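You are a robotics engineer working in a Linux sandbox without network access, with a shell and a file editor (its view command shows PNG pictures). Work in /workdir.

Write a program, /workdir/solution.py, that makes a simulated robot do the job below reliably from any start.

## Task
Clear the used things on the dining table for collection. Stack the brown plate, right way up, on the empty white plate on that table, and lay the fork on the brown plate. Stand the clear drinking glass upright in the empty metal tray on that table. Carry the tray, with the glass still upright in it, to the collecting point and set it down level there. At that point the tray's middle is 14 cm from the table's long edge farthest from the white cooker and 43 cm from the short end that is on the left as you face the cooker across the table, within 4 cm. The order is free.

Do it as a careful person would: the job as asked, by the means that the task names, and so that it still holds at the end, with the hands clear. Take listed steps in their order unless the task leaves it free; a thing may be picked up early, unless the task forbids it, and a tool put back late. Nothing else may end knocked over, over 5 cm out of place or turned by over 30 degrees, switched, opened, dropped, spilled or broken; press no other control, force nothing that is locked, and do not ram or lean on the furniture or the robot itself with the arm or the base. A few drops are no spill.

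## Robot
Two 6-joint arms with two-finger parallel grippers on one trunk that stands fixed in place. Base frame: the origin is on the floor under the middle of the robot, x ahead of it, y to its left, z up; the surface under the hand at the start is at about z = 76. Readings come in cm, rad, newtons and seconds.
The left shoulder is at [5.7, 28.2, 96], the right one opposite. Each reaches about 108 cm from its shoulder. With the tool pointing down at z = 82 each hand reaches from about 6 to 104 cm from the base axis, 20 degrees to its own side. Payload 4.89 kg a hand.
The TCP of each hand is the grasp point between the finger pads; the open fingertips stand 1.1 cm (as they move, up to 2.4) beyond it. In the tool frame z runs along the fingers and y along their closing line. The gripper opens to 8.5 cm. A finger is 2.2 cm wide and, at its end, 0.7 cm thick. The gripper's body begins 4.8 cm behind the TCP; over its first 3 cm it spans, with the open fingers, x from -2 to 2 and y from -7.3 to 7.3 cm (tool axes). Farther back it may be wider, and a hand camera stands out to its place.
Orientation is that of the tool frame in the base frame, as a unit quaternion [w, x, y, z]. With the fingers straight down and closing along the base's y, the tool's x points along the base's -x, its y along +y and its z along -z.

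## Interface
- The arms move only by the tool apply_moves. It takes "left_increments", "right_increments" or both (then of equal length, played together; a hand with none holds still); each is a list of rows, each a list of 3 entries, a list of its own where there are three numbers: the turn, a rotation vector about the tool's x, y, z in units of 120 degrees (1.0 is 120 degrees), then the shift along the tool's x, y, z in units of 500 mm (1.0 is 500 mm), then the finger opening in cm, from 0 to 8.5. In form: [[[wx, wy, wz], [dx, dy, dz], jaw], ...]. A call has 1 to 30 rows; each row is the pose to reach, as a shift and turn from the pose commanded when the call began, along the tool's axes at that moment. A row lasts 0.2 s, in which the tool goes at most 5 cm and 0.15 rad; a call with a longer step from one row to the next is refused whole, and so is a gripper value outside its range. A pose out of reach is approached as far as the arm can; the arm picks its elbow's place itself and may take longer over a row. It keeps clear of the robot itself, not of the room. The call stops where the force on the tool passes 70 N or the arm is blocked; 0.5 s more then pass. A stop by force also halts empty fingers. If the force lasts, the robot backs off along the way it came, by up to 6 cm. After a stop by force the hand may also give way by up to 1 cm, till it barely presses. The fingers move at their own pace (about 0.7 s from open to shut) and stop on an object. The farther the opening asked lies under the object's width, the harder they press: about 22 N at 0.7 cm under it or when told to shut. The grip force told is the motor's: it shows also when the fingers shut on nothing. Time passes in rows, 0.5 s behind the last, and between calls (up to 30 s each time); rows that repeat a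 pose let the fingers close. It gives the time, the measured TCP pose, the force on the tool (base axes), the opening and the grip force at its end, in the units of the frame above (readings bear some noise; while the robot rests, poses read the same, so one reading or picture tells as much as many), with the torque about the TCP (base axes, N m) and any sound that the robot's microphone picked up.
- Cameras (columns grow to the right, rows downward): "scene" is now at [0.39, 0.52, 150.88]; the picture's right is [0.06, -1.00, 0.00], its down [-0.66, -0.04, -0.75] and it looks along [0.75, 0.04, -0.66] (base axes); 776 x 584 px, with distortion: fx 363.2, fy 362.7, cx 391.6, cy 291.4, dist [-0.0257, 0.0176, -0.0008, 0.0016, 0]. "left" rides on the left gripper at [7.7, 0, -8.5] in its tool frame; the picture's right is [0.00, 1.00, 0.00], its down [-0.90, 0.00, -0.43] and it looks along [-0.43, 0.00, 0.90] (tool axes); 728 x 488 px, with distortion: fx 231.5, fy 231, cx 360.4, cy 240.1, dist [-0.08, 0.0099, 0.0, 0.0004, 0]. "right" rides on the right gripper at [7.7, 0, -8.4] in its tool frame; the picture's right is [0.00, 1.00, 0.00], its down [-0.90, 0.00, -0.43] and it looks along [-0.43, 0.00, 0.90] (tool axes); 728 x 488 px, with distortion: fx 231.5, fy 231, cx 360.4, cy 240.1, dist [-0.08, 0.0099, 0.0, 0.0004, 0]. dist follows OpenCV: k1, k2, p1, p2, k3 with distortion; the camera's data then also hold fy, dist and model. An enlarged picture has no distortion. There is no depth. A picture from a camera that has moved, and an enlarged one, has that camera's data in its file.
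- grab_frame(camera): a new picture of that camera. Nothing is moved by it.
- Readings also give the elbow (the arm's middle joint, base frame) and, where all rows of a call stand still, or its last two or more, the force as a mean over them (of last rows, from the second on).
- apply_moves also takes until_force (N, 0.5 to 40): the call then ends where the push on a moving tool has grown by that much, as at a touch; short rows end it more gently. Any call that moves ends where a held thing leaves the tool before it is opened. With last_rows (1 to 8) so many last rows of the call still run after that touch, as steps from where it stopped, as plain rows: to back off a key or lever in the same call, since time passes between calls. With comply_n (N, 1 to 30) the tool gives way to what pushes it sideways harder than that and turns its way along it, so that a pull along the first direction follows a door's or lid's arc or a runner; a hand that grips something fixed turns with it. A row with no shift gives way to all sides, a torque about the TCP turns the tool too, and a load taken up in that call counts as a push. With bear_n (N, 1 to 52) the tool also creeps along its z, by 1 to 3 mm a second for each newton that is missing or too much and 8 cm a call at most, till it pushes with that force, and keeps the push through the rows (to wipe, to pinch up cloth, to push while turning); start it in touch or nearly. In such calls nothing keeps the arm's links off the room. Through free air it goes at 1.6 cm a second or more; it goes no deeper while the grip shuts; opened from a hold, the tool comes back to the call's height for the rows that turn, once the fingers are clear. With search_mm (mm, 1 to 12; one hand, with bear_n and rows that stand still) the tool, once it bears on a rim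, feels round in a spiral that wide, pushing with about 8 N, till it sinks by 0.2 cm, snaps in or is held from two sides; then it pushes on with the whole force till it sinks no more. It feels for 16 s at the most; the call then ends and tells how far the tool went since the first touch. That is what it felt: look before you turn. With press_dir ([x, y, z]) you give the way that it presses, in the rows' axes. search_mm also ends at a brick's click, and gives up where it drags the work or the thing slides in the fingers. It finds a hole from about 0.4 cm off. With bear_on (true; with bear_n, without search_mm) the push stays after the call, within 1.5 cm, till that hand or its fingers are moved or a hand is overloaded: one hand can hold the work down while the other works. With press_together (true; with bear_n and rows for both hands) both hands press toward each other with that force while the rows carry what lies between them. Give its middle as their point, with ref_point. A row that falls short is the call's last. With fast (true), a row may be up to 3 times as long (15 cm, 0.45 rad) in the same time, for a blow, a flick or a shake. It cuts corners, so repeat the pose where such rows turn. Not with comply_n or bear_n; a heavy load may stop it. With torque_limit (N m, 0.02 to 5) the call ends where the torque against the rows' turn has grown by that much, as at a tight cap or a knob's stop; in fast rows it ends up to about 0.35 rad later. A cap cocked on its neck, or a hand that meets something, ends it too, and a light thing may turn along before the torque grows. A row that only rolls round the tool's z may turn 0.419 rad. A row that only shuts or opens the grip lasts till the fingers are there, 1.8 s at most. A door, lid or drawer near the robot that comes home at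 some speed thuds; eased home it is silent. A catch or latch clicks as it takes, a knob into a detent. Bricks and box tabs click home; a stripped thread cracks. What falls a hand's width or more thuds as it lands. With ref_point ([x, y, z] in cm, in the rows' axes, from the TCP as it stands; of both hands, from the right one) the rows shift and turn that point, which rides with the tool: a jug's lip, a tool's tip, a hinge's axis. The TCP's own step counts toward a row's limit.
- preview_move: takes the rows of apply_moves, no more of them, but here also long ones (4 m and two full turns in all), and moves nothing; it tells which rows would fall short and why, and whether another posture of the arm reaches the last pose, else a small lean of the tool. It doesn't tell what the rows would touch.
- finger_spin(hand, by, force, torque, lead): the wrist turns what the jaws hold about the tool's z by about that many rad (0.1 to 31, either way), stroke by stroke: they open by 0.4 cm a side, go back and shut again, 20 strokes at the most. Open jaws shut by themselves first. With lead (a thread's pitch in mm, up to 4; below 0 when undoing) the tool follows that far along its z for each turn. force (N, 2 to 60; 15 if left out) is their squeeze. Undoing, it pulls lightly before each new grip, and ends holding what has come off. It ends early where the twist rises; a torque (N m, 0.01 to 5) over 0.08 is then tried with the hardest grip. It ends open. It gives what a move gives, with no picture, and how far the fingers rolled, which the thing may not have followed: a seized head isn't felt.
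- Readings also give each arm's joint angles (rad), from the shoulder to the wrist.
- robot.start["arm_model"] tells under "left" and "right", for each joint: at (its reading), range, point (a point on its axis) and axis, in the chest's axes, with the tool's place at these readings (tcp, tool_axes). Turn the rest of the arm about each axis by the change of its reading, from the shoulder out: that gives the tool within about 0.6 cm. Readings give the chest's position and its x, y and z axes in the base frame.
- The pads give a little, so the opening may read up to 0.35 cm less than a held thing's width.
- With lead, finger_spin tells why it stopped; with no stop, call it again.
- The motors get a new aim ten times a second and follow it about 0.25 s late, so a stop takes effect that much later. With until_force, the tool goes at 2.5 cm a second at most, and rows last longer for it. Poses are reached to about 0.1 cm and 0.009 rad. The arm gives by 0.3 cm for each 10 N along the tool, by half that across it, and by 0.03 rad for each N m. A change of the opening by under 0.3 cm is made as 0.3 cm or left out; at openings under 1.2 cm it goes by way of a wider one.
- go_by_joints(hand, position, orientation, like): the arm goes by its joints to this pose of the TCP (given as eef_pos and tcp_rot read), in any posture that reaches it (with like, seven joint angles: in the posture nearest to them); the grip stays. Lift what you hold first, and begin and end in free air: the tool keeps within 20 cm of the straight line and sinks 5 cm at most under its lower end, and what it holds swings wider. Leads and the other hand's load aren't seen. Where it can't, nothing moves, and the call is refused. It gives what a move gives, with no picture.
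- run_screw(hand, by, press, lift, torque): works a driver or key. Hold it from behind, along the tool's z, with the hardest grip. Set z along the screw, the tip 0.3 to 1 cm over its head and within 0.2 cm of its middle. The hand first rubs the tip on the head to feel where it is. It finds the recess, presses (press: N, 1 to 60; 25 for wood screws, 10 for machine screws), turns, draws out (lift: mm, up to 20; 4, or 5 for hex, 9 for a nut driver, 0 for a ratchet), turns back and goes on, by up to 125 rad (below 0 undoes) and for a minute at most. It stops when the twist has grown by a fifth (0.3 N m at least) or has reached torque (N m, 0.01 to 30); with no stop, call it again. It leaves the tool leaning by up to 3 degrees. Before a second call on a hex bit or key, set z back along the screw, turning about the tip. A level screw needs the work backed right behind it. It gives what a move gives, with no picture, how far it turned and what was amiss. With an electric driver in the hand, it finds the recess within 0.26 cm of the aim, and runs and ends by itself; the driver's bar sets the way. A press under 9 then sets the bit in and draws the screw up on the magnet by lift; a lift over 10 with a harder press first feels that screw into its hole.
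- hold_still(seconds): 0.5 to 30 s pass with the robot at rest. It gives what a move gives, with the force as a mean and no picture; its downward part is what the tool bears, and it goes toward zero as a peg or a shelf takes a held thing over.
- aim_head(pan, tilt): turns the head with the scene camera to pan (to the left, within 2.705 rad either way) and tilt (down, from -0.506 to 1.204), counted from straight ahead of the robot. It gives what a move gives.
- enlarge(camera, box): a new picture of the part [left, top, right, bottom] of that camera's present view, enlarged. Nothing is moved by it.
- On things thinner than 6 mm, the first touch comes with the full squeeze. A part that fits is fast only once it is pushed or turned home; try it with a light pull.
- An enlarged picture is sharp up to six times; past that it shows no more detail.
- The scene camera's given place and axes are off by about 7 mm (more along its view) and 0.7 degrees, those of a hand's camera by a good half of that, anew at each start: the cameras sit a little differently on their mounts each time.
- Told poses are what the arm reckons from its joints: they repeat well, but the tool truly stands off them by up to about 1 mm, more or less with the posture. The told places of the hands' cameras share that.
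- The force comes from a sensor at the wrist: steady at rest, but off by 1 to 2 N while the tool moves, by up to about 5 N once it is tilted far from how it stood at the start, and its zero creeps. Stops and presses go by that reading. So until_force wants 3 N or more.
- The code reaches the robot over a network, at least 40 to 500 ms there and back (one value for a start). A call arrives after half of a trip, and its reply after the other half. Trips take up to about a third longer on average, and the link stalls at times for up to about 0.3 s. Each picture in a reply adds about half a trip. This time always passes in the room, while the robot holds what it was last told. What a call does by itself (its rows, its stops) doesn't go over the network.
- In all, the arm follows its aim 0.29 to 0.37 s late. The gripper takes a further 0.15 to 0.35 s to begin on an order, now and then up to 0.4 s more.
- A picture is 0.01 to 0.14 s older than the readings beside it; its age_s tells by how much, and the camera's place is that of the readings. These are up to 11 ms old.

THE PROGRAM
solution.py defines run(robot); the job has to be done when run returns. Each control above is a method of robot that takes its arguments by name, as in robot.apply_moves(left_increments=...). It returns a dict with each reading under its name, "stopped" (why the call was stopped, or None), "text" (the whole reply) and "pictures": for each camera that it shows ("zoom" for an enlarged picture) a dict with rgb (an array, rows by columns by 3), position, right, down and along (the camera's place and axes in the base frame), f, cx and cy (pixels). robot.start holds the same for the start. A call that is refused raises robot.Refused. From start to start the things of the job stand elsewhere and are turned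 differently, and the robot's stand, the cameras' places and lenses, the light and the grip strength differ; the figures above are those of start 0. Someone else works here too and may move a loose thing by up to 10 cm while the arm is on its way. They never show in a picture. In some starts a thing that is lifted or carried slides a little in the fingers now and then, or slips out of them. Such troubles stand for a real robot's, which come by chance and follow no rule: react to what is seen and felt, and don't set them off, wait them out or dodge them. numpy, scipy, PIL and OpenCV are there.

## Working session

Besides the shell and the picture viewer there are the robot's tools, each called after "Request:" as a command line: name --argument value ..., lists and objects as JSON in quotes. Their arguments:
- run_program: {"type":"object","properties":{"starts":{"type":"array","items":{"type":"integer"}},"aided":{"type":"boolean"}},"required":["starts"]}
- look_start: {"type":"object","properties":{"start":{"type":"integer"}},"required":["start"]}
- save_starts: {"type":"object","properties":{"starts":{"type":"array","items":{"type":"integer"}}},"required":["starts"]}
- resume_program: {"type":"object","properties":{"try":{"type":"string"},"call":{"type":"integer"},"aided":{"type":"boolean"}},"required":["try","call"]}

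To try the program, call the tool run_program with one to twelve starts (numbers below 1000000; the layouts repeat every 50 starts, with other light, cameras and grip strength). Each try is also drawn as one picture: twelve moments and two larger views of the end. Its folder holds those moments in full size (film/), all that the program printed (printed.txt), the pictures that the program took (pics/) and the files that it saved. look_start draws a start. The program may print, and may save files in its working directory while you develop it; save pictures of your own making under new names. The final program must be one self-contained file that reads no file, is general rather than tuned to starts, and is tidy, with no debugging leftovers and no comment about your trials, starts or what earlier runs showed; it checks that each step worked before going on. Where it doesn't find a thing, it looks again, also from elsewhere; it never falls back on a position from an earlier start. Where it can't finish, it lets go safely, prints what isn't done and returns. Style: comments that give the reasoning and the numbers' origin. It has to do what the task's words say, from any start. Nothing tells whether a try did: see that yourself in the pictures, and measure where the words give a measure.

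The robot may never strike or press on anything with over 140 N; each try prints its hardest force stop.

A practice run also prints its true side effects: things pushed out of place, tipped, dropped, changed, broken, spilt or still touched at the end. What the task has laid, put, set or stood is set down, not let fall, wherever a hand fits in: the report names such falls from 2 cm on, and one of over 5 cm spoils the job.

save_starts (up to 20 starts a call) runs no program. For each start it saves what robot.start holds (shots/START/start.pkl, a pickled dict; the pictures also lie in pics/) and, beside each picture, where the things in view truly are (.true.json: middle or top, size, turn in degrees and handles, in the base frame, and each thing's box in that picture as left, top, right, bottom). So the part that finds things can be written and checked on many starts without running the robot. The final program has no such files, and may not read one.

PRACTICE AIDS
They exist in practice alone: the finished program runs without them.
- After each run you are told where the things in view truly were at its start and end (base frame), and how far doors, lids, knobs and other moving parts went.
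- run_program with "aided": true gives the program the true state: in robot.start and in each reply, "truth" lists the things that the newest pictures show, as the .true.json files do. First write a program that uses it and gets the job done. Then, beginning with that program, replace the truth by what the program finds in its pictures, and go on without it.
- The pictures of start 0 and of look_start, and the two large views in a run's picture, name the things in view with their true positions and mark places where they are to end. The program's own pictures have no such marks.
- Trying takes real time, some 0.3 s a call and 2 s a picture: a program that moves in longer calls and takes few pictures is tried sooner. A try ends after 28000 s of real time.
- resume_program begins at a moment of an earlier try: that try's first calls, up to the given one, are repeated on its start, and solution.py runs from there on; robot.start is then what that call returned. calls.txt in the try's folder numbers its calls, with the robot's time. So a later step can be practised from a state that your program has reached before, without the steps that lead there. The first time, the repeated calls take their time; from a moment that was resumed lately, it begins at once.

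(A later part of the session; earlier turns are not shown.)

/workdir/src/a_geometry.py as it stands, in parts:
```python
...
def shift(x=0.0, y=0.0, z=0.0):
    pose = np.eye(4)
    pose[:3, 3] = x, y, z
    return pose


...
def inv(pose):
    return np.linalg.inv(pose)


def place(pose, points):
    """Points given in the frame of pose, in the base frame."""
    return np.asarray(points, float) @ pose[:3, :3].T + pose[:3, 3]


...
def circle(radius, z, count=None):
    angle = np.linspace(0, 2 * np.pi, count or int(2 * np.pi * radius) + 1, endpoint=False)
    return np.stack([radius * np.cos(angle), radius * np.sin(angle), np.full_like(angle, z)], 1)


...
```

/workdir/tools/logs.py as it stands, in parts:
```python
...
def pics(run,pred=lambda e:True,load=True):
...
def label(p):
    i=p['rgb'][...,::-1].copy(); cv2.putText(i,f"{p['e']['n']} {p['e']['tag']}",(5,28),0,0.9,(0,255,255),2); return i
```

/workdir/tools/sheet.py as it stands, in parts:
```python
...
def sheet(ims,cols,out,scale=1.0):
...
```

```bash
cd /workdir && cat dev/xhead.py dev/x9.py dev/x11.py tools/logs.py tools/truth.py tools/tp.py tools/sheet.py
```

```text
import pickle
def resume(robot,run,n):
    link=Link(robot)
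    L=pickle.load(open(f'/workdir/runs/{run}/log.pkl','rb'))
    s0=pickle.load(open(f"/workdir/shots/{int(run.split('start')[1])%50}/start.pkl",'rb'))
    st=dict(s0); st.update(L[n-1]['state']); st.update(robot.start); link.state=st
    arms=[Arm(link,'left'),Arm(link,'right')]
    for a in arms: a.jaw=0.0 if a.gap<8 and a.reading('grasp_force')>5 else a.gap
    return link,arms
def nap(link,tag,arms,box=(330,200,640,432)):
    r=link.call('enlarge',camera='scene',box=list(box)); cv2.imwrite(f'x_{tag}.png',r['pictures']['zoom']['rgb'][...,::-1])
    T={t['name']:t for t in r['truth']}
    n=T.get('green napkin',{}); tr=T.get('baking tin',{}); g=T.get('glass',{})
    rel=None
    if n and 'tray' in getattr(link,'x',{}): rel=np.round((inv(link.x['tray']())@np.r_[n['own_corners'][3],1])[:3],1)
    print(tag,'rel',rel,'nap',n.get('centre'),n.get('own_corners',[0]*4)[3],'tray',tr.get('centre'),tr.get('tilt'),'glass',g.get('tilt'),'FL',arms[0].reading('force'),'FR',arms[1].reading('force'))
_f=Arm.follow
def _follow(self,corners,*a,**k):
    r=_f(self,corners,*a,**k)
    d=np.linalg.norm(self.pose[:3,3]-corners[-1][:3,3])
    if d>3 and r: print('MISS',self.side,round(d,1),self.joints,self.link.state['text'][-260:].replace('\n',' | '))
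    return r
Arm.follow=_follow
def run(robot):
    link,arms=resume(robot,'010_start11',8); L,R=arms
    tray=level(66.1,-27.3,76,-9)
    A=L
    grip=turn('z',270)@shift(0.3-9.5,0,TRAY_H-0.8)@leaning(8)@turn('z',-90)@turn('y',LEAN)
    tcp=tray@grip; print(tcp[:3,2],A.solve(tcp))
    A.jaw=3.2; link.x={'tray':lambda:A.pose@inv(grip)}
    A.follow([shift(z=12)@tcp,tcp@shift(z=-5)]); A.follow([tcp],step=0.7,until_force=6); A.set_jaw(0)
    c=level(75.3,-34.8,76,N-90)
    seat=c@shift(0,8.3,0)
    A.follow([shift(z=1.2)@tcp],step=0.6)
    A.follow([shift(z=1.2)@seat@grip],step=1.5,swing=4); nap(link,'seat',arms)
    R.jaw=0.0
    pin=c@shift(0,-D,2.4)@DOWN
    R.follow([shift(z=8)@pin]); R.follow([shift(z=1)@pin],step=2)
    R.touch(shift(z=-1)@pin,5)
    link.call('apply_moves',right_increments=R.rows([R.pose]*6),bear_n=F,bear_on=True); print(R.pose[:3,3],R.reading('force'))
    nap(link,'pin',arms)
    for pull in (1,2,3,4,5,6,7):
        A.follow([seat@shift(0,pull,1.2)@grip],step=0.5); nap(link,f'p{pull}',arms)
    R.follow([shift(z=5)@R.pose],step=1); nap(link,'end',arms)
LEAN=-25;N=70;D=6;F=45
def run(robot):
    link,arms=resume(robot,'010_start11',8); L,R=arms
    A=L; L.jaw=0
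    grip=turn('z',270)@shift(0.3-9.5,0,TRAY_H-0.8)@leaning(8)@turn('z',-90)@turn('y',-25)
    link.x={'tray':lambda:A.pose@inv(grip)}
    c=level(76.2,-35.1,76,70-90)
    seat=A.pose@inv(grip)
    seat=shift(z=UP-1.2)@seat
    A.follow([seat@grip],step=0.5)
    R.jaw=0
    pin=c@shift(S,-D,2.4)@DOWN
    R.follow([shift(z=8)@pin]); R.follow([shift(z=1)@pin],step=2)
    R.touch(shift(z=-1)@pin,5)
    link.call('apply_moves',right_increments=R.rows([R.pose]*6),bear_n=F,bear_on=True); print(R.pose[:3,3],R.reading('force'),R.gap)
    ok=A.follow([seat@shift(0,6,0)@grip],step=0.3); print(ok,A.reading('force'))
    R.follow([shift(z=7)@R.pose],step=1); nap(link,'end',arms)
    def napkin():
        t=[t for t in link.state['truth'] if 'napkin' in t['name']][0]; c=np.array(t['own_corners']); d=c[3]+c[2]-c[0]-c[1]
        return level(*t['centre'][:2],76,np.degrees(np.arctan2(d[1],d[0])))
    home=level(65.2,-48.1,76,6.3); now=napkin(); print(yaw_of(now))
    R.jaw=4.0; g=shift(z=fingertip(4.0))@DOWN
    R.follow([shift(z=4)@now@g,shift(z=1)@now@g],step=2); R.touch(shift(z=-1)@now@g,4)
    p0=R.pose; p1=home@inv(now)@p0
    link.call('apply_moves',right_increments=R.rows([p0]*2+[blend(p0,p1,s) for s in np.linspace(0,1,10)]+[p1]),bear_n=5); print(R.pose[:3,3],R.reading('force'))
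    R.follow([shift(z=6)@R.pose],step=1); nap(link,'back',arms); print(yaw_of(napkin()))
D=6;S=0.8;F=45;UP=0.3
import pickle,cv2,numpy as np,glob,os
def log(run): return pickle.load(open(f'/workdir/runs/{run}/log.pkl','rb'))
def pics(run,pred=lambda e:True,load=True):
    files=sorted(f for f in glob.glob(f'/workdir/runs/{run}/pics/*.png') if not os.path.basename(f).startswith('000_'))
    out=[];k=0
    for e in log(run):
        for c,cam in e['cams'].items():
            f=files[k];k+=1
            assert f.endswith(c+'.png'),(f,c)
            if pred(e):
                d=dict(cam); d['file']=f
                if load: d['rgb']=cv2.imread(f)[...,::-1].copy()
                d['cam']=c; d['e']=e; out.append(d)
    return out
def label(p):
    i=p['rgb'][...,::-1].copy(); cv2.putText(i,f"{p['e']['n']} {p['e']['tag']}",(5,28),0,0.9,(0,255,255),2); return i
import json,pickle,numpy as np
def truth(s):
    T={}
    for c in ['scene','left','right']:
        for t in json.load(open(f'/workdir/shots/{s}/pics/000_{c}.true.json'))['things']:
            T[(t['name'],tuple(t.get('centre',t.get('top'))))]=t
    out={}
    pl=sorted([t for k,t in T.items() if k[0]=='plate'],key=lambda t:t['centre'][0])
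    for k,t in T.items(): out[k[0]]=t
    out['brown']=pl[0]; out['white']=pl[-1]
    return out
import pickle,sys,time
sys.path.insert(0,'/workdir/tools')
from truth import truth
exec(''.join(open(f'/workdir/src/{n}.py').read() for n in('a_geometry','b_arm','d_plan')))
class R: pass
def others(o):
    P=[]
    for z in np.arange(0,9.3,1): P.append(circle(3.9,76+z)+[84.9,44.1,0]); P.append([[88.65,37.6,76+z]])
    for z in np.arange(0,13.1,1): P.append(rounded_box(22,35,2,76+z)+[108,0,0])
    for z in np.arange(0,15.1,1): P.append(circle(5.5,76+z)+[106,-32,0])
    for z in np.arange(0,6.1,1): P.append(circle(4+z/2,76+z)+[94,-50,0])
    return np.vstack(P)+[o[0],o[1],0]
def world_of(s):
    T=truth(s); o=np.array(T['dinner place']['top'][:2])-[65,30]
    w={k:level(*T[n]['centre'][:2],76,T[n]['yaw']) for k,n in dict(brown='brown',white='white',fork='fork',glass='glass',tray='baking tin').items() if n in T}
    w['others']=others(o); w['corner']=level(48+o[0],65+o[1],76); w['point']=w['corner']@shift(14,-43)
    return w
if __name__=='__main__':
  for s in range(int(sys.argv[1]),int(sys.argv[2])):
    r=R(); r.start=pickle.load(open(f'/workdir/shots/{s}/start.pkl','rb')); L=Link(r); arms=[Arm(L,'left'),Arm(L,'right')]
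    w=world_of(s); out=f'{s}: '; t0=time.time()
    for name in('glass','brown','fork','tray'):
        p=make_plan(name,w,arms)
        if p is None: out+=f'{name} NONE | '; continue
        z=(w[name]@p.grip)[:3,2]; z2=(p.goal@p.grip)[:3,2]; way=route(p,w[name],w)
        room=Obstacles(w,[name]).room(p.arm,p.arm.solve(w[name]@p.grip),HANDLING[name].jaw)
        out+=f"{name[0]} {p.arm.side[0]} t{np.degrees(np.arccos(-z[2])):.0f} a{np.degrees(np.arctan2(z[1],z[0])):.0f}>{np.degrees(np.arctan2(z2[1],z2[0])):.0f} r{room:.1f} h{max((t@inv(p.hold))[2,3] for t in way[1])-76:.1f} | "
        w[name]=p.goal
    print(out,f'{time.time()-t0:.0f}s',flush=True)
import sys,cv2,numpy as np
def sheet(ims,cols,out,scale=1.0):
    ims=[cv2.resize(i,None,fx=scale,fy=scale,interpolation=cv2.INTER_AREA) if scale!=1 else i for i in ims]
    h=max(i.shape[0] for i in ims); w=max(i.shape[1] for i in ims)
    rows=(len(ims)+cols-1)//cols
    S=np.zeros((rows*h,cols*w,3),np.uint8)
    for k,i in enumerate(ims):
        S[k//cols*h:k//cols*h+i.shape[0],k%cols*w:k%cols*w+i.shape[1]]=i
    cv2.imwrite(out,S)
```

```bash
cd /workdir && ls runs && python3 -c "
import sys; sys.path.insert(0,'tools')
from logs import *; from sheet import sheet
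P=pics('010_start11')
for p in P[:12]: print(p['e']['n'],p['e']['tag'],p['cam'],p['rgb'].shape,{k:(np.round(v,3) if not isinstance(v,str) else v) for k,v in p.items() if k not in('rgb','e','file','cam')})
sheet([label(p) for p in P[:6]],2,'view/a.png')
print(P[3]['e']['truth'])
"
```

```text
004_start0
005_start0
006_start0
007_start0
008_start0
009_start0
009_start3
010_start1
010_start10
010_start11
010_start12
010_start13
010_start2
010_start4
010_start5
010_start6
010_start7
010_start8
010_start9
011_start11
012_start11
013_start11
014_start11
015_start11
016_start11
017_start11
018_start11
019_start11
020_start11
021_start11
022_start11
023_start11
024_start11
025_start11
026_start11
4 park left (488, 728, 3) {'position': array([ 44.3 ,  51.94, 116.52]), 'right': array([-0.,  1., -0.]), 'down': array([0.902, 0.   , 0.431]), 'along': array([ 0.431, -0.   , -0.902]), 'f': np.float64(231.5), 'cx': np.float64(360.4), 'cy': np.float64(240.1), 'fy': np.float64(231.0), 'dist': array([-0.08,  0.01,  0.  ,  0.  ,  0.  ]), 'model': 'radial', 'age_s': np.float64(0.04)}
5 park right (488, 728, 3) {'position': array([ 44.32, -51.88, 116.45]), 'right': array([-0.004,  1.   , -0.002]), 'down': array([0.904, 0.004, 0.427]), 'along': array([ 0.427,  0.   , -0.904]), 'f': np.float64(231.5), 'cx': np.float64(360.4), 'cy': np.float64(240.1), 'fy': np.float64(231.0), 'dist': array([-0.08,  0.01,  0.  ,  0.  ,  0.  ]), 'model': 'radial', 'age_s': np.float64(0.054)}
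6 survey scene (584, 776, 3) {'position': array([4.0000e-02, 1.0000e-02, 1.5022e+02]), 'right': array([ 0.001, -1.   ,  0.   ]), 'down': array([-0.716, -0.   , -0.698]), 'along': array([ 0.698,  0.   , -0.716]), 'f': np.float64(331.9), 'cx': np.float64(391.6), 'cy': np.float64(291.4), 'fy': np.float64(331.4), 'dist': array([-0.026,  0.018, -0.001,  0.002,  0.   ]), 'model': 'radial', 'age_s': np.float64(0.05)}
7 survey zoom (584, 776, 3) {'position': array([4.0000e-02, 1.0000e-02, 1.5022e+02]), 'right': array([ 0.001, -1.   ,  0.   ]), 'down': array([-0.716, -0.   , -0.698]), 'along': array([ 0.698,  0.   , -0.716]), 'f': np.float64(1090.2), 'cx': np.float64(649.7), 'cy': np.float64(274.2), 'age_s': np.float64(0.027)}
8 survey zoom (584, 776, 3) {'position': array([4.0000e-02, 1.0000e-02, 1.5022e+02]), 'right': array([ 0.001, -1.   ,  0.   ]), 'down': array([-0.716, -0.   , -0.698]), 'along': array([ 0.698,  0.   , -0.716]), 'f': np.float64(1090.2), 'cx': np.float64(130.7), 'cy': np.float64(272.7), 'age_s': np.float64(0.034)}
10 glass:hover left (488, 728, 3) {'position': array([ 79.4 ,  14.25, 102.07]), 'right': array([ 0.601,  0.799, -0.001]), 'down': array([ 0.608, -0.456,  0.65 ]), 'along': array([ 0.519, -0.391, -0.76 ]), 'f': np.float64(231.5), 'cx': np.float64(360.4), 'cy': np.float64(240.1), 'fy': np.float64(231.0), 'dist': array([-0.08,  0.01,  0.  ,  0.  ,  0.  ]), 'model': 'radial', 'age_s': np.float64(0.029)}
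12 glass:near left (488, 728, 3) {'position': array([79.4 , 14.17, 95.09]), 'right': array([ 0.601,  0.799, -0.001]), 'down': array([ 0.608, -0.456,  0.649]), 'along': array([ 0.518, -0.391, -0.76 ]), 'f': np.float64(231.5), 'cx': np.float64(360.4), 'cy': np.float64(240.1), 'fy': np.float64(231.0), 'dist': array([-0.08,  0.01,  0.  ,  0.  ,  0.  ]), 'model': 'radial', 'age_s': np.float64(0.039)}
17 glass:lifted zoom (584, 776, 3) {'position': array([5.0000e-02, 1.0000e-02, 1.5022e+02]), 'right': array([ 0.001, -1.   ,  0.   ]), 'down': array([-0.716, -0.001, -0.698]), 'along': array([ 0.698,  0.   , -0.716]), 'f': np.float64(1732.4), 'cx': np.float64(512.6), 'cy': np.float64(585.2), 'age_s': np.float64(0.041)}
18 glass:lifted left (488, 728, 3) {'position': array([80.54, 13.37, 91.72]), 'right': array([ 0.601,  0.799, -0.001]), 'down': array([ 0.608, -0.456,  0.65 ]), 'along': array([ 0.519, -0.391, -0.76 ]), 'f': np.float64(231.5), 'cx': np.float64(360.4), 'cy': np.float64(240.1), 'fy': np.float64(231.0), 'dist': array([-0.08,  0.01,  0.  ,  0.  ,  0.  ]), 'model': 'radial', 'age_s': np.float64(0.045)}
20 glass:way0 zoom (584, 776, 3) {'position': array([4.0000e-02, 1.0000e-02, 1.5022e+02]), 'right': array([ 0.001, -1.   ,  0.   ]), 'down': array([-0.716, -0.   , -0.698]), 'along': array([ 0.698,  0.   , -0.716]), 'f': np.float64(1615.8), 'cx': np.float64(242.3), 'cy': np.float64(462.2), 'age_s': np.float64(0.035)}
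21 glass:way0 left (488, 728, 3) {'position': array([70.44, -2.83, 91.83]), 'right': array([ 0.648,  0.762, -0.005]), 'down': array([ 0.578, -0.488,  0.654]), 'along': array([ 0.496, -0.427, -0.756]), 'f': np.float64(231.5), 'cx': np.float64(360.4), 'cy': np.float64(240.1), 'fy': np.float64(231.0), 'dist': array([-0.08,  0.01,  0.  ,  0.  ,  0.  ]), 'model': 'radial', 'age_s': np.float64(0.039)}
23 glass:way1 zoom (584, 776, 3) {'position': array([5.0000e-02, 1.0000e-02, 1.5022e+02]), 'right': array([ 0.001, -1.   ,  0.   ]), 'down': array([-0.716, -0.   , -0.698]), 'along': array([ 0.698,  0.   , -0.716]), 'f': np.float64(1473.4), 'cx': np.float64(-50.7), 'cy': np.float64(337.7), 'age_s': np.float64(0.03)}
[{'name': 'plate', 'centre': [60.0, 16.0, 77.4], 'size': [22.4, 21.3, 2.7], 'yaw': -90.0, 'tilt': 0, 'foot_top_z': [76.0, 78.7]}, {'name': 'plate', 'centre': [86.0, 26.0, 77.4], 'size': [22.4, 21.3, 2.7], 'yaw': -90.0, 'tilt': 0, 'foot_top_z': [76.0, 78.7]}, {'name': 'fork', 'centre': [66.5, -3.2, 76.4], 'size': [18.2, 2.2, 0.9], 'yaw': -152.0, 'tilt': 0, 'foot_top_z': [76.0, 76.9]}, {'name': 'glass', 'centre': [88.2, 7.6, 80.7], 'size': [6.8, 6.5, 9.5], 'yaw': -82.0, 'tilt': 0, 'foot_top_z': [76.0, 85.5]}, {'name': 'baking tin', 'centre': [66.1, -27.3, 78.3], 'size': [28.0, 19.0, 4.5], 'yaw': -9.0, 'tilt': 0, 'foot_top_z': [76.0, 80.6]}, {'name': 'dinner place', 'top': [65.0, 30.0, 76.0], 'size': [40.0, 28.0], 'yaw': -90.0}, {'name': 'green napkin', 'centre': [65.2, -48.1, 76.1], 'corners': [[78.2, -58.5, 76.1], [75.3, -34.8, 76.6], [51.3, -37.4, 76.1], [54.2, -61.2, 76.1]], 'top_z': 76.6, 'own_corners': [[51.3, -37.4, 76.1], [54.2, -61.2, 76.1], [78.2, -58.5, 76.1], [75.3, -34.8, 76.6]], 'lies_open': 1.0}, {'name': 'mug', 'centre': [85.8, 42.5, 80.6], 'size': [11.4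, 7.7, 9.2], 'yaw': -60.0, 'tilt': 0, 'foot_top_z': [76.0, 85.2]}]
```

View /workdir/view/a.png

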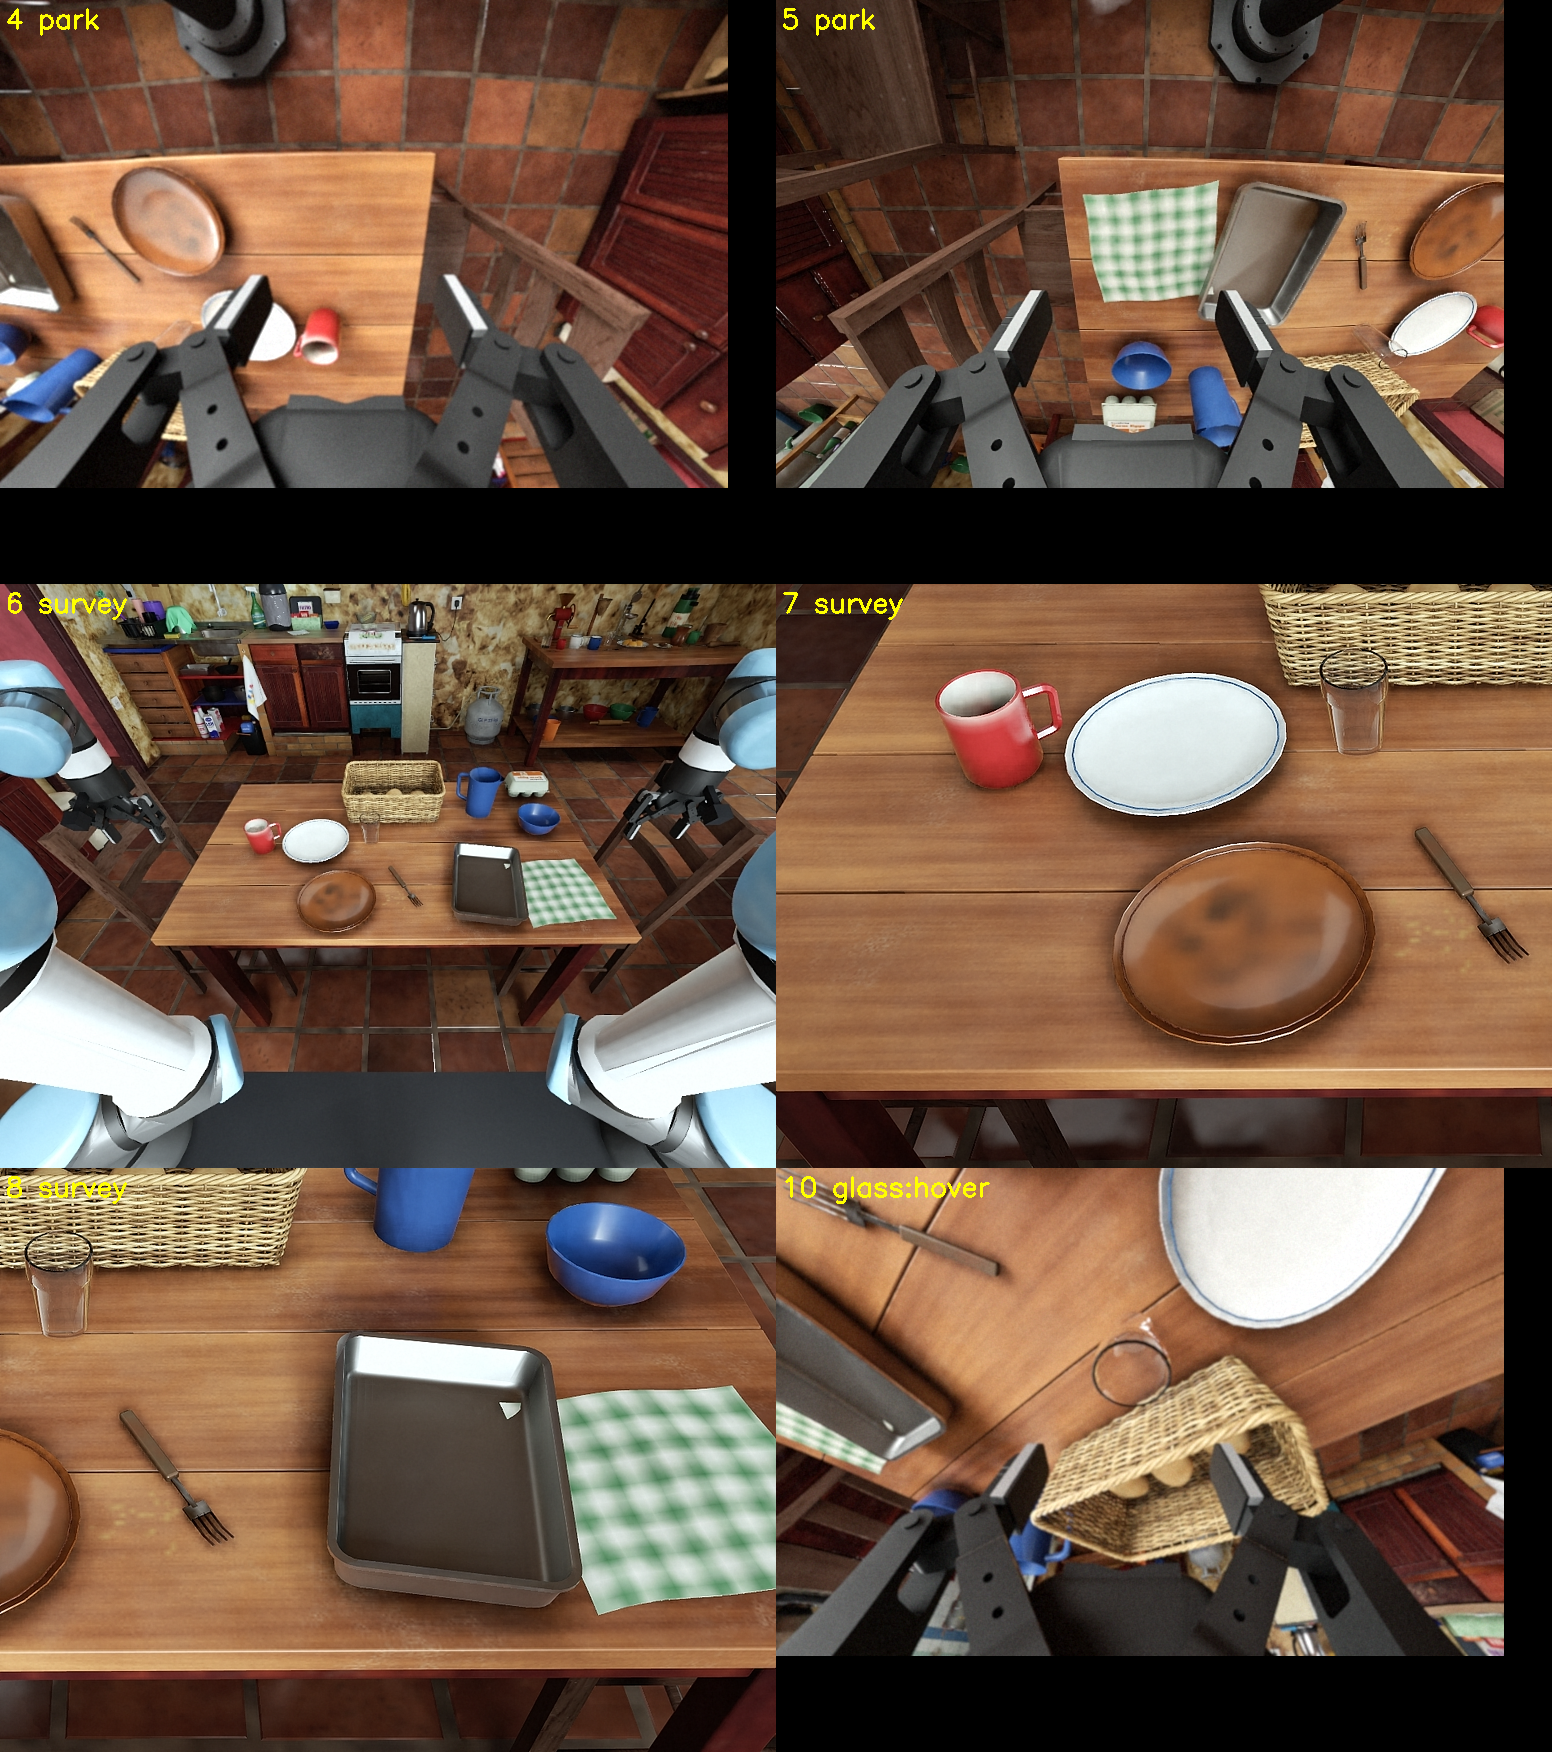

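```bash
cd /workdir && cat > tools/dv.py <<'E'
import sys; sys.path.insert(0,'/workdir/tools')
from logs import *; from sheet import sheet
exec(open('/workdir/src/a_geometry.py').read())
RUNS=['009_start0','009_start3']+[f'010_start{k}' for k in (1,2,4,5,6,7,8,9,10,11,12,13)]
def things(e):
    T=e['truth']; out={}; pl=[t for t in T if t['name']=='plate']
    for t in T:
        k={'fork':'fork','glass':'glass','baking tin':'tray','dinner place':'place','green napkin':'napkin'}.get(t['name'])
        if k: out[k]=t
    if len(pl)==2: out['brown'],out['white']=pl
    elif pl: out['white' if pl[0]['centre'][0]>78 and pl[0]['foot_top_z'][0]<76.2 else 'brown']=pl[0]
    return out
def top(p,c,z,half,px=0.1):
    a=np.arange(-half,half,px); X,Y=np.meshgrid(-a,-a,indexing='ij')
    P=np.stack([X+c[0],Y+c[1],np.full_like(X,z)],-1)-p['position']
    d=P@p['along']; u=P@p['right']/d; v=P@p['down']/d
    if 'dist' in p: r=u*u+v*v; k=1+p['dist'][0]*r+p['dist'][1]*r*r; u=u*k; v=v*k
    u[d<1]=99
    return cv2.remap(p['rgb'][...,::-1].copy(),(u*p['f']+p['cx']).astype('f'),(v*p.get('fy',p['f'])+p['cy']).astype('f'),cv2.INTER_LINEAR)
E
python3 -c "
exec(open('tools/dv.py').read())
ims=[]
for r in RUNS:
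    P=pics(r,lambda e:e['tag'] in('survey','glass:hover','glass:near'))
    Z=[p for p in P if p['cam']=='zoom']; H=[p for p in P if p['cam'] in('left','right')]
    def best(a,b):
        t=things(a['e']).get('glass') or things(b['e'])['glass']; return a if t['centre'][1]>0 and 'glass' in things(a['e']) else b
    for p in (best(Z[0],Z[1]),H[0],H[1],Z[3] if 'glass' in things(Z[3]['e']) else Z[2],Z[-2]):
        t=things(p['e']).get('glass')
        ims.append(top(p,t['centre'],t['foot_top_z'][1],7.5,0.1) if t else np.zeros((150,150,3),'u1'))
sheet(ims,10,'view/a.png')
"
```

```text
(no output)
```

View /workdir/view/a.png

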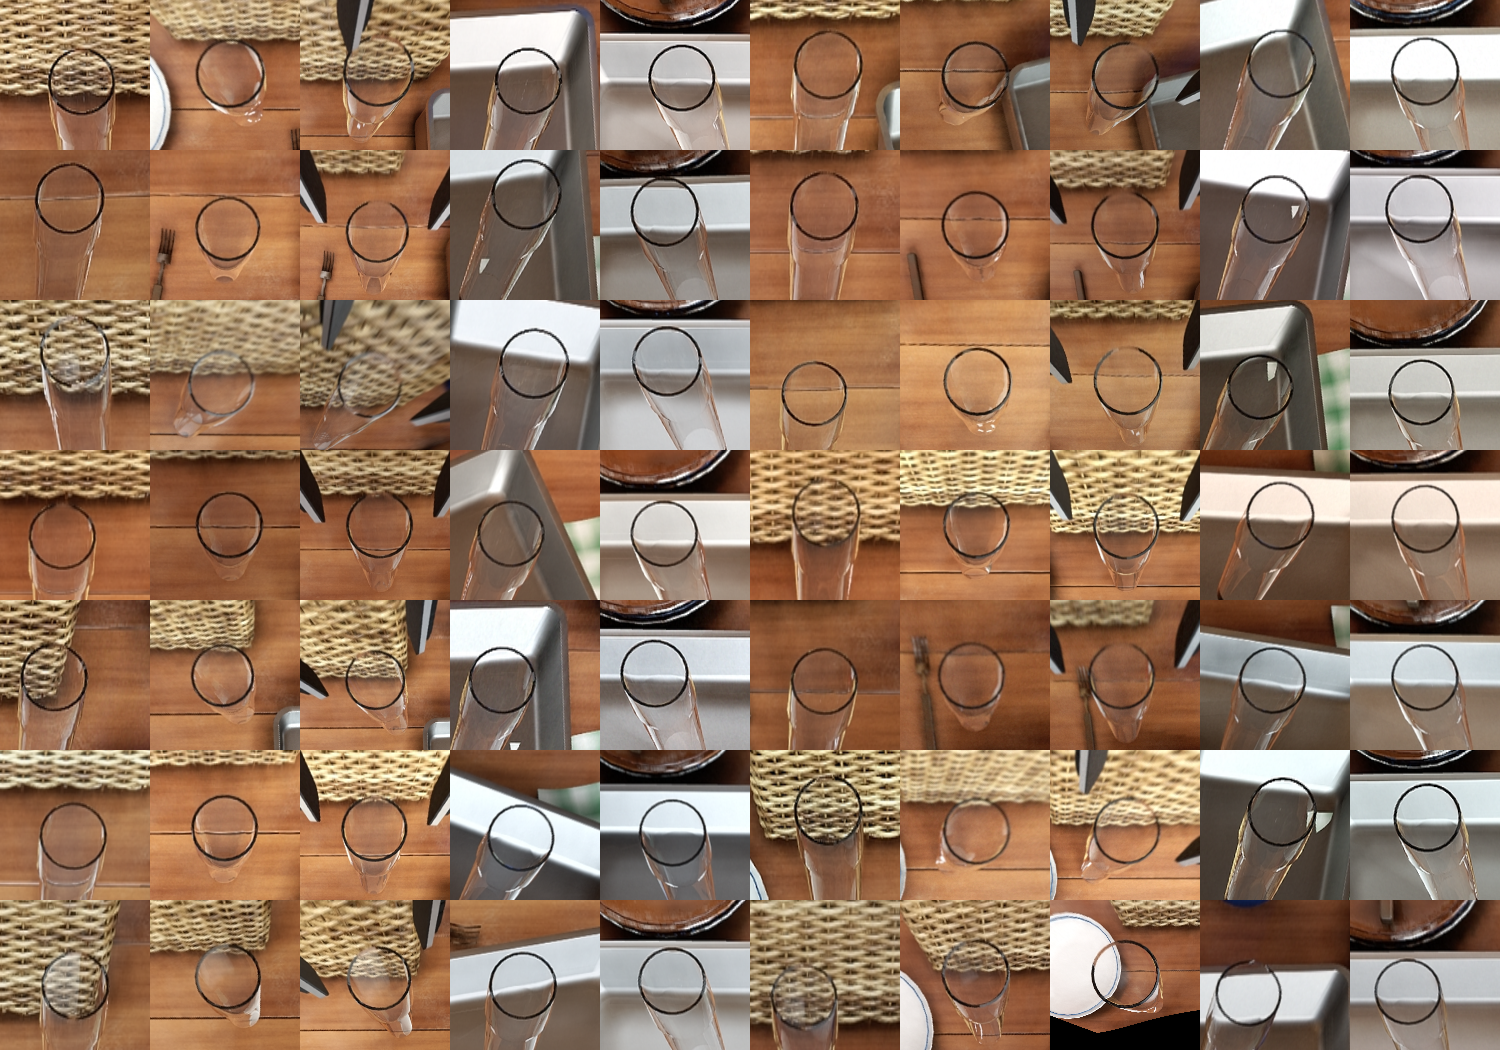

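```bash
cd /workdir && python3 -c "
exec(open('tools/dv.py').read())
ims=[]
for r in RUNS:
    P=pics(r,lambda e:e['tag'] in('survey','fork:hover','fork:near'))
    Z=[p for p in P if p['cam']=='zoom']; H=[p for p in P if p['cam'] in('left','right')]
    a=Z[0] if things(Z[0]['e']).get('fork',{'centre':[0,-9]})['centre'][1]>-3 else Z[1]
    for p in (a,H[0],H[1],Z[-2]):
        t=things(p['e']).get('fork')
        ims.append(top(p,t['centre'],t['centre'][2]+.2,11.5,0.125) if t else np.zeros((150,150,3),'u1'))
sheet(ims,8,'view/a.png')
ims=[]
for r in RUNS[:12]:
    P=pics(r,lambda e:e['tag'] in('survey','brown:hover','brown:near'))
    Z=[p for p in P if p['cam']=='zoom']; H=[p for p in P if p['cam'] in('left','right')]
    for p in (Z[0],H[0],H[1],Z[-2]):
        t=things(p['e']).get('brown')
        ims.append(top(p,t['centre'],t['foot_top_z'][1]-.1,14,0.15) if t else np.zeros((150,150,3),'u1'))
sheet(ims,8,'view/b.png')
"
```

```text
(no output)
```

View /workdir/view/a.png

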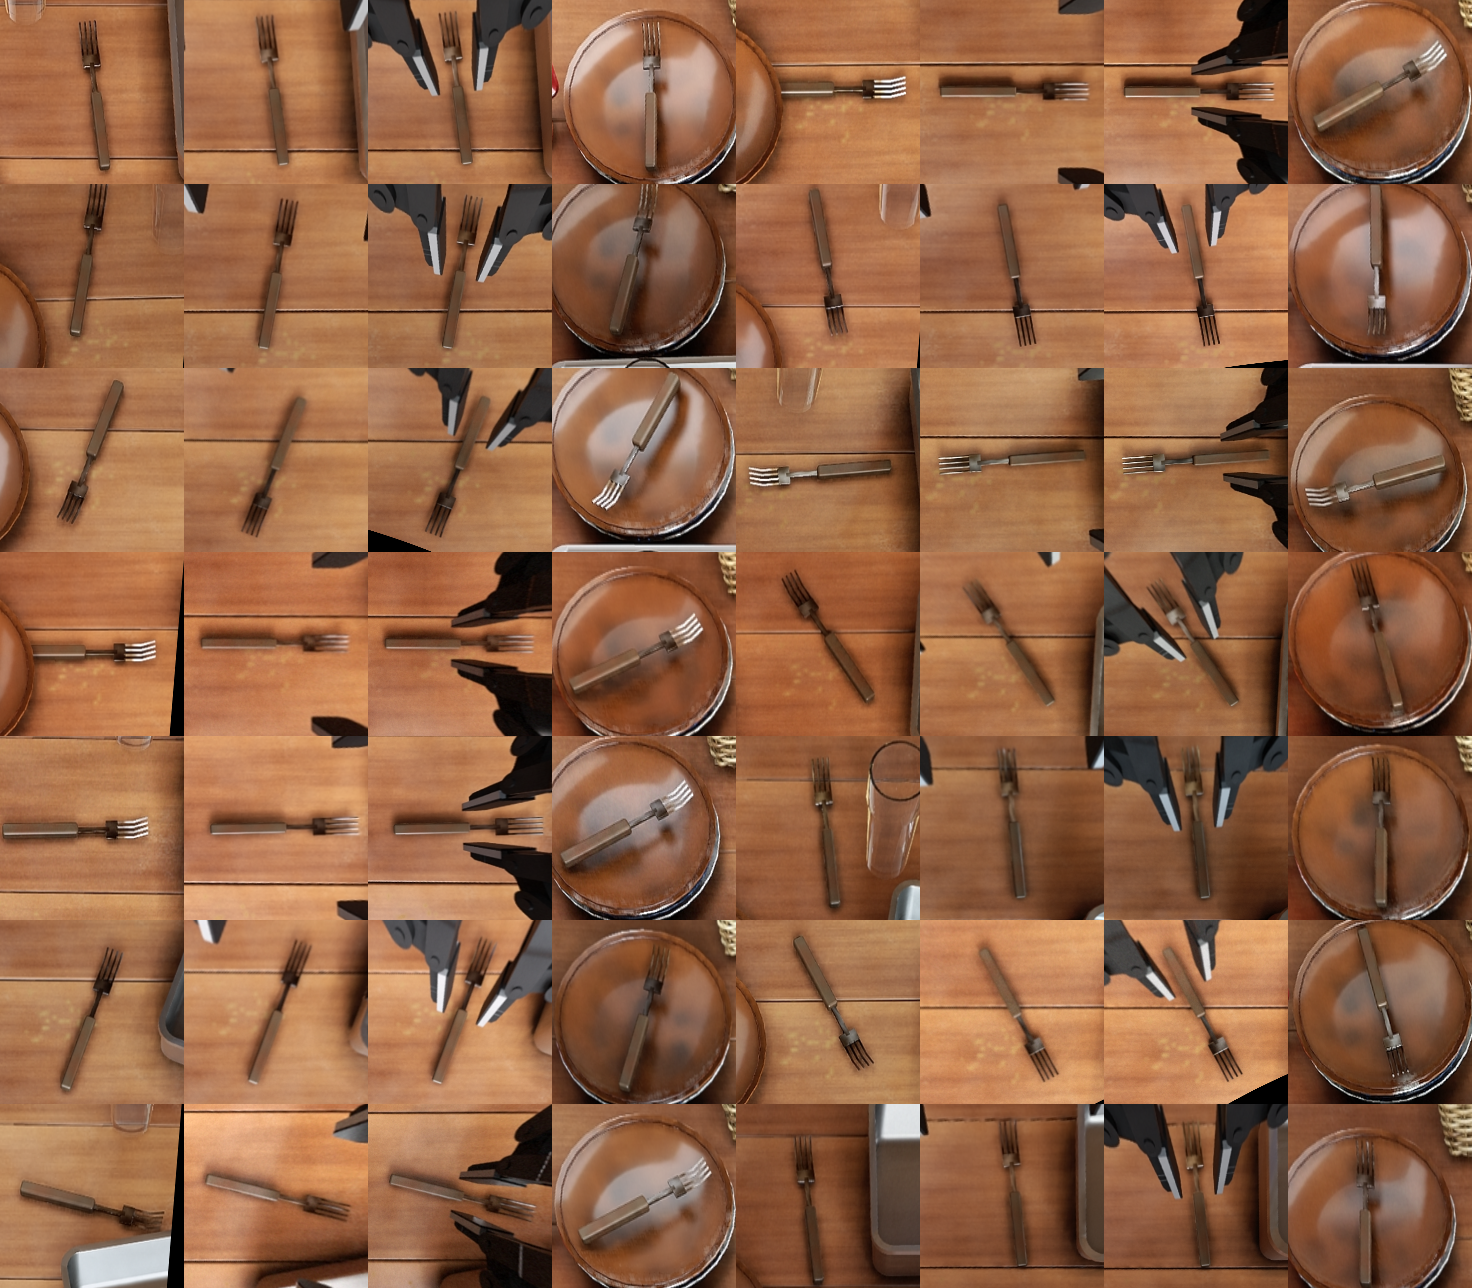

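View /workdir/view/b.png

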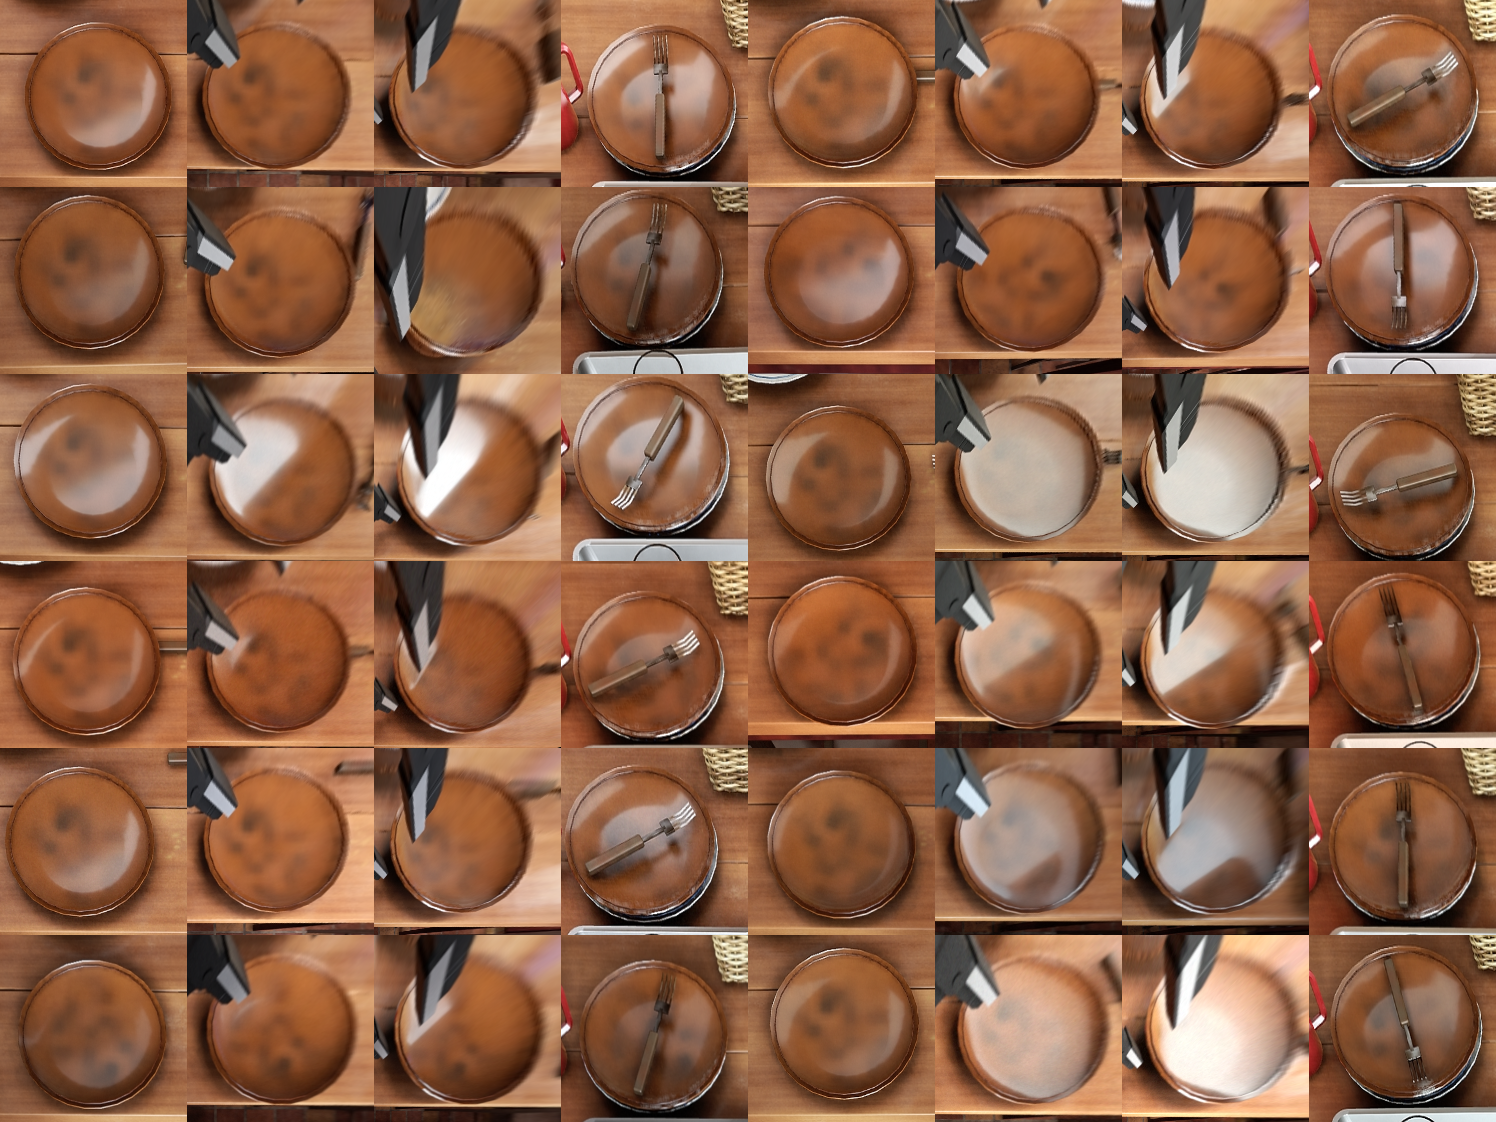

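```bash
cd /workdir && cat > src/c1_match.py <<'E'


# ---------------------------------------------------------------------------- finding things
# A picture is redrawn as seen from straight above at the height of a thing's rim. There the
# rim has its true size and shape whichever camera took it, so one pattern finds it.

CELL = 0.1                  # cm to a pixel of these top views


def camera_pose(picture):
    pose = shift(*picture["position"])
    pose[:3, :3] = np.c_[picture["right"], picture["down"], picture["along"]]
    return pose


class View:
    """A picture, taken from the given pose; the balls are the robot's own parts."""

    def __init__(self, picture, pose, balls=()):
        self.picture, self.pose = picture, pose
        self.free = np.ones(picture["rgb"].shape[:2], np.uint8)
        for *centre, radius in balls:
            depth = place(inv(pose), centre)[2]
            if depth > radius + 1:
                u, v = np.clip(self.pixels(centre), -3e4, 3e4)
                cv2.circle(self.free, (int(u), int(v)), int((radius + 0.4) * picture["f"] / depth), 0, -1)

    def pixels(self, points):
        picture, ray = self.picture, place(inv(self.pose), points)
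        flat = ray[..., :2] / np.maximum(ray[..., 2:], 0.01)
        k1, k2 = picture.get("dist", (0, 0))[:2]
        square = np.minimum((flat ** 2).sum(-1, keepdims=True), 4)
        return flat * (1 + k1 * square + k2 * square ** 2) * picture["f"] + [picture["cx"], picture["cy"]]

    def top(self, points):
        """Colours at a grid of points, and which of them are in free view."""
        pixels = self.pixels(points).astype(np.float32)
        return (cv2.remap(self.picture["rgb"], pixels, None, cv2.INTER_LINEAR, borderMode=cv2.BORDER_REPLICATE),
                cv2.remap(self.free, pixels, None, cv2.INTER_NEAREST))


def plane(centre, half, z, cell=CELL):
    xs, ys = (c + cell * np.arange(-round(h / cell), round(h / cell) + 1) for c, h in zip(centre, half))
    return np.stack(np.broadcast_arrays(xs[:, None], ys[None, :], z), -1)


def blur(image, cm):
    return cv2.GaussianBlur(image, (0, 0), cm / CELL)


def ramp(value, low, high):
    return np.clip((value - low) / (high - low), 0, 1)


def edges(light):
    """Cosine and sine of twice the direction across an edge, fading out for faint ones.
    Wood grain and wicker then cancel round a closed outline, and a faint rim counts like a bold one."""
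    dx, dy = np.gradient(blur(light, 0.06), CELL, axis=(0, 1))
    xx, yy, xy = (blur((a * b).mean(-1), 0.08) for a, b in ((dx, dx), (dy, dy), (dx, dy)))
    return np.dstack([xx - yy, 2 * xy]) / (xx + yy + 0.5 ** 2)[..., None]


def dent(image, width):
    """How far streaks up to that wide lie under their surroundings."""
    size = int(width / CELL) | 1
    disc = cv2.getStructuringElement(cv2.MORPH_ELLIPSE, (size, size))
    return cv2.morphologyEx(blur(image, 0.06), cv2.MORPH_BLACKHAT, disc)
E
python3 -c "
exec(open('tools/dv.py').read()); exec(open('src/c1_match.py').read())
ims=[]
for r in ['010_start5','010_start12','010_start8']:
    Z=[p for p in pics(r,lambda e:e['tag']=='survey') if p['cam']=='zoom']
    G=plane((80,0),(36,62),77)
    A,B=[View(p,camera_pose(p)).top(G) for p in Z[:2]]
    rgb=np.where((G[...,1]>0)[...,None],A[0],B[0]); L=np.log(rgb.astype('f')+12)
    E=edges(L); m=np.hypot(E[...,0],E[...,1]); a=np.arctan2(E[...,1],E[...,0])
    hsv=np.dstack([(a+np.pi)/2/np.pi*179,np.full_like(a,255),m*255]).astype('u1')
    u=(L[...,0]-L[...,2]); v=(L[...,1]-(L[...,0]+L[...,2])/2)
    ch=np.dstack([np.clip(128+v*400,0,255),np.clip(128+v*400,0,255),np.clip(60+u*120,0,255)]).astype('u1')
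    ims+=[x[::-1,::-1] for x in(rgb[...,::-1],cv2.cvtColor(hsv,cv2.COLOR_HSV2BGR),ch)]
sheet(ims,3,'view/a.png',0.5)
"
```

```text
(no output)
```

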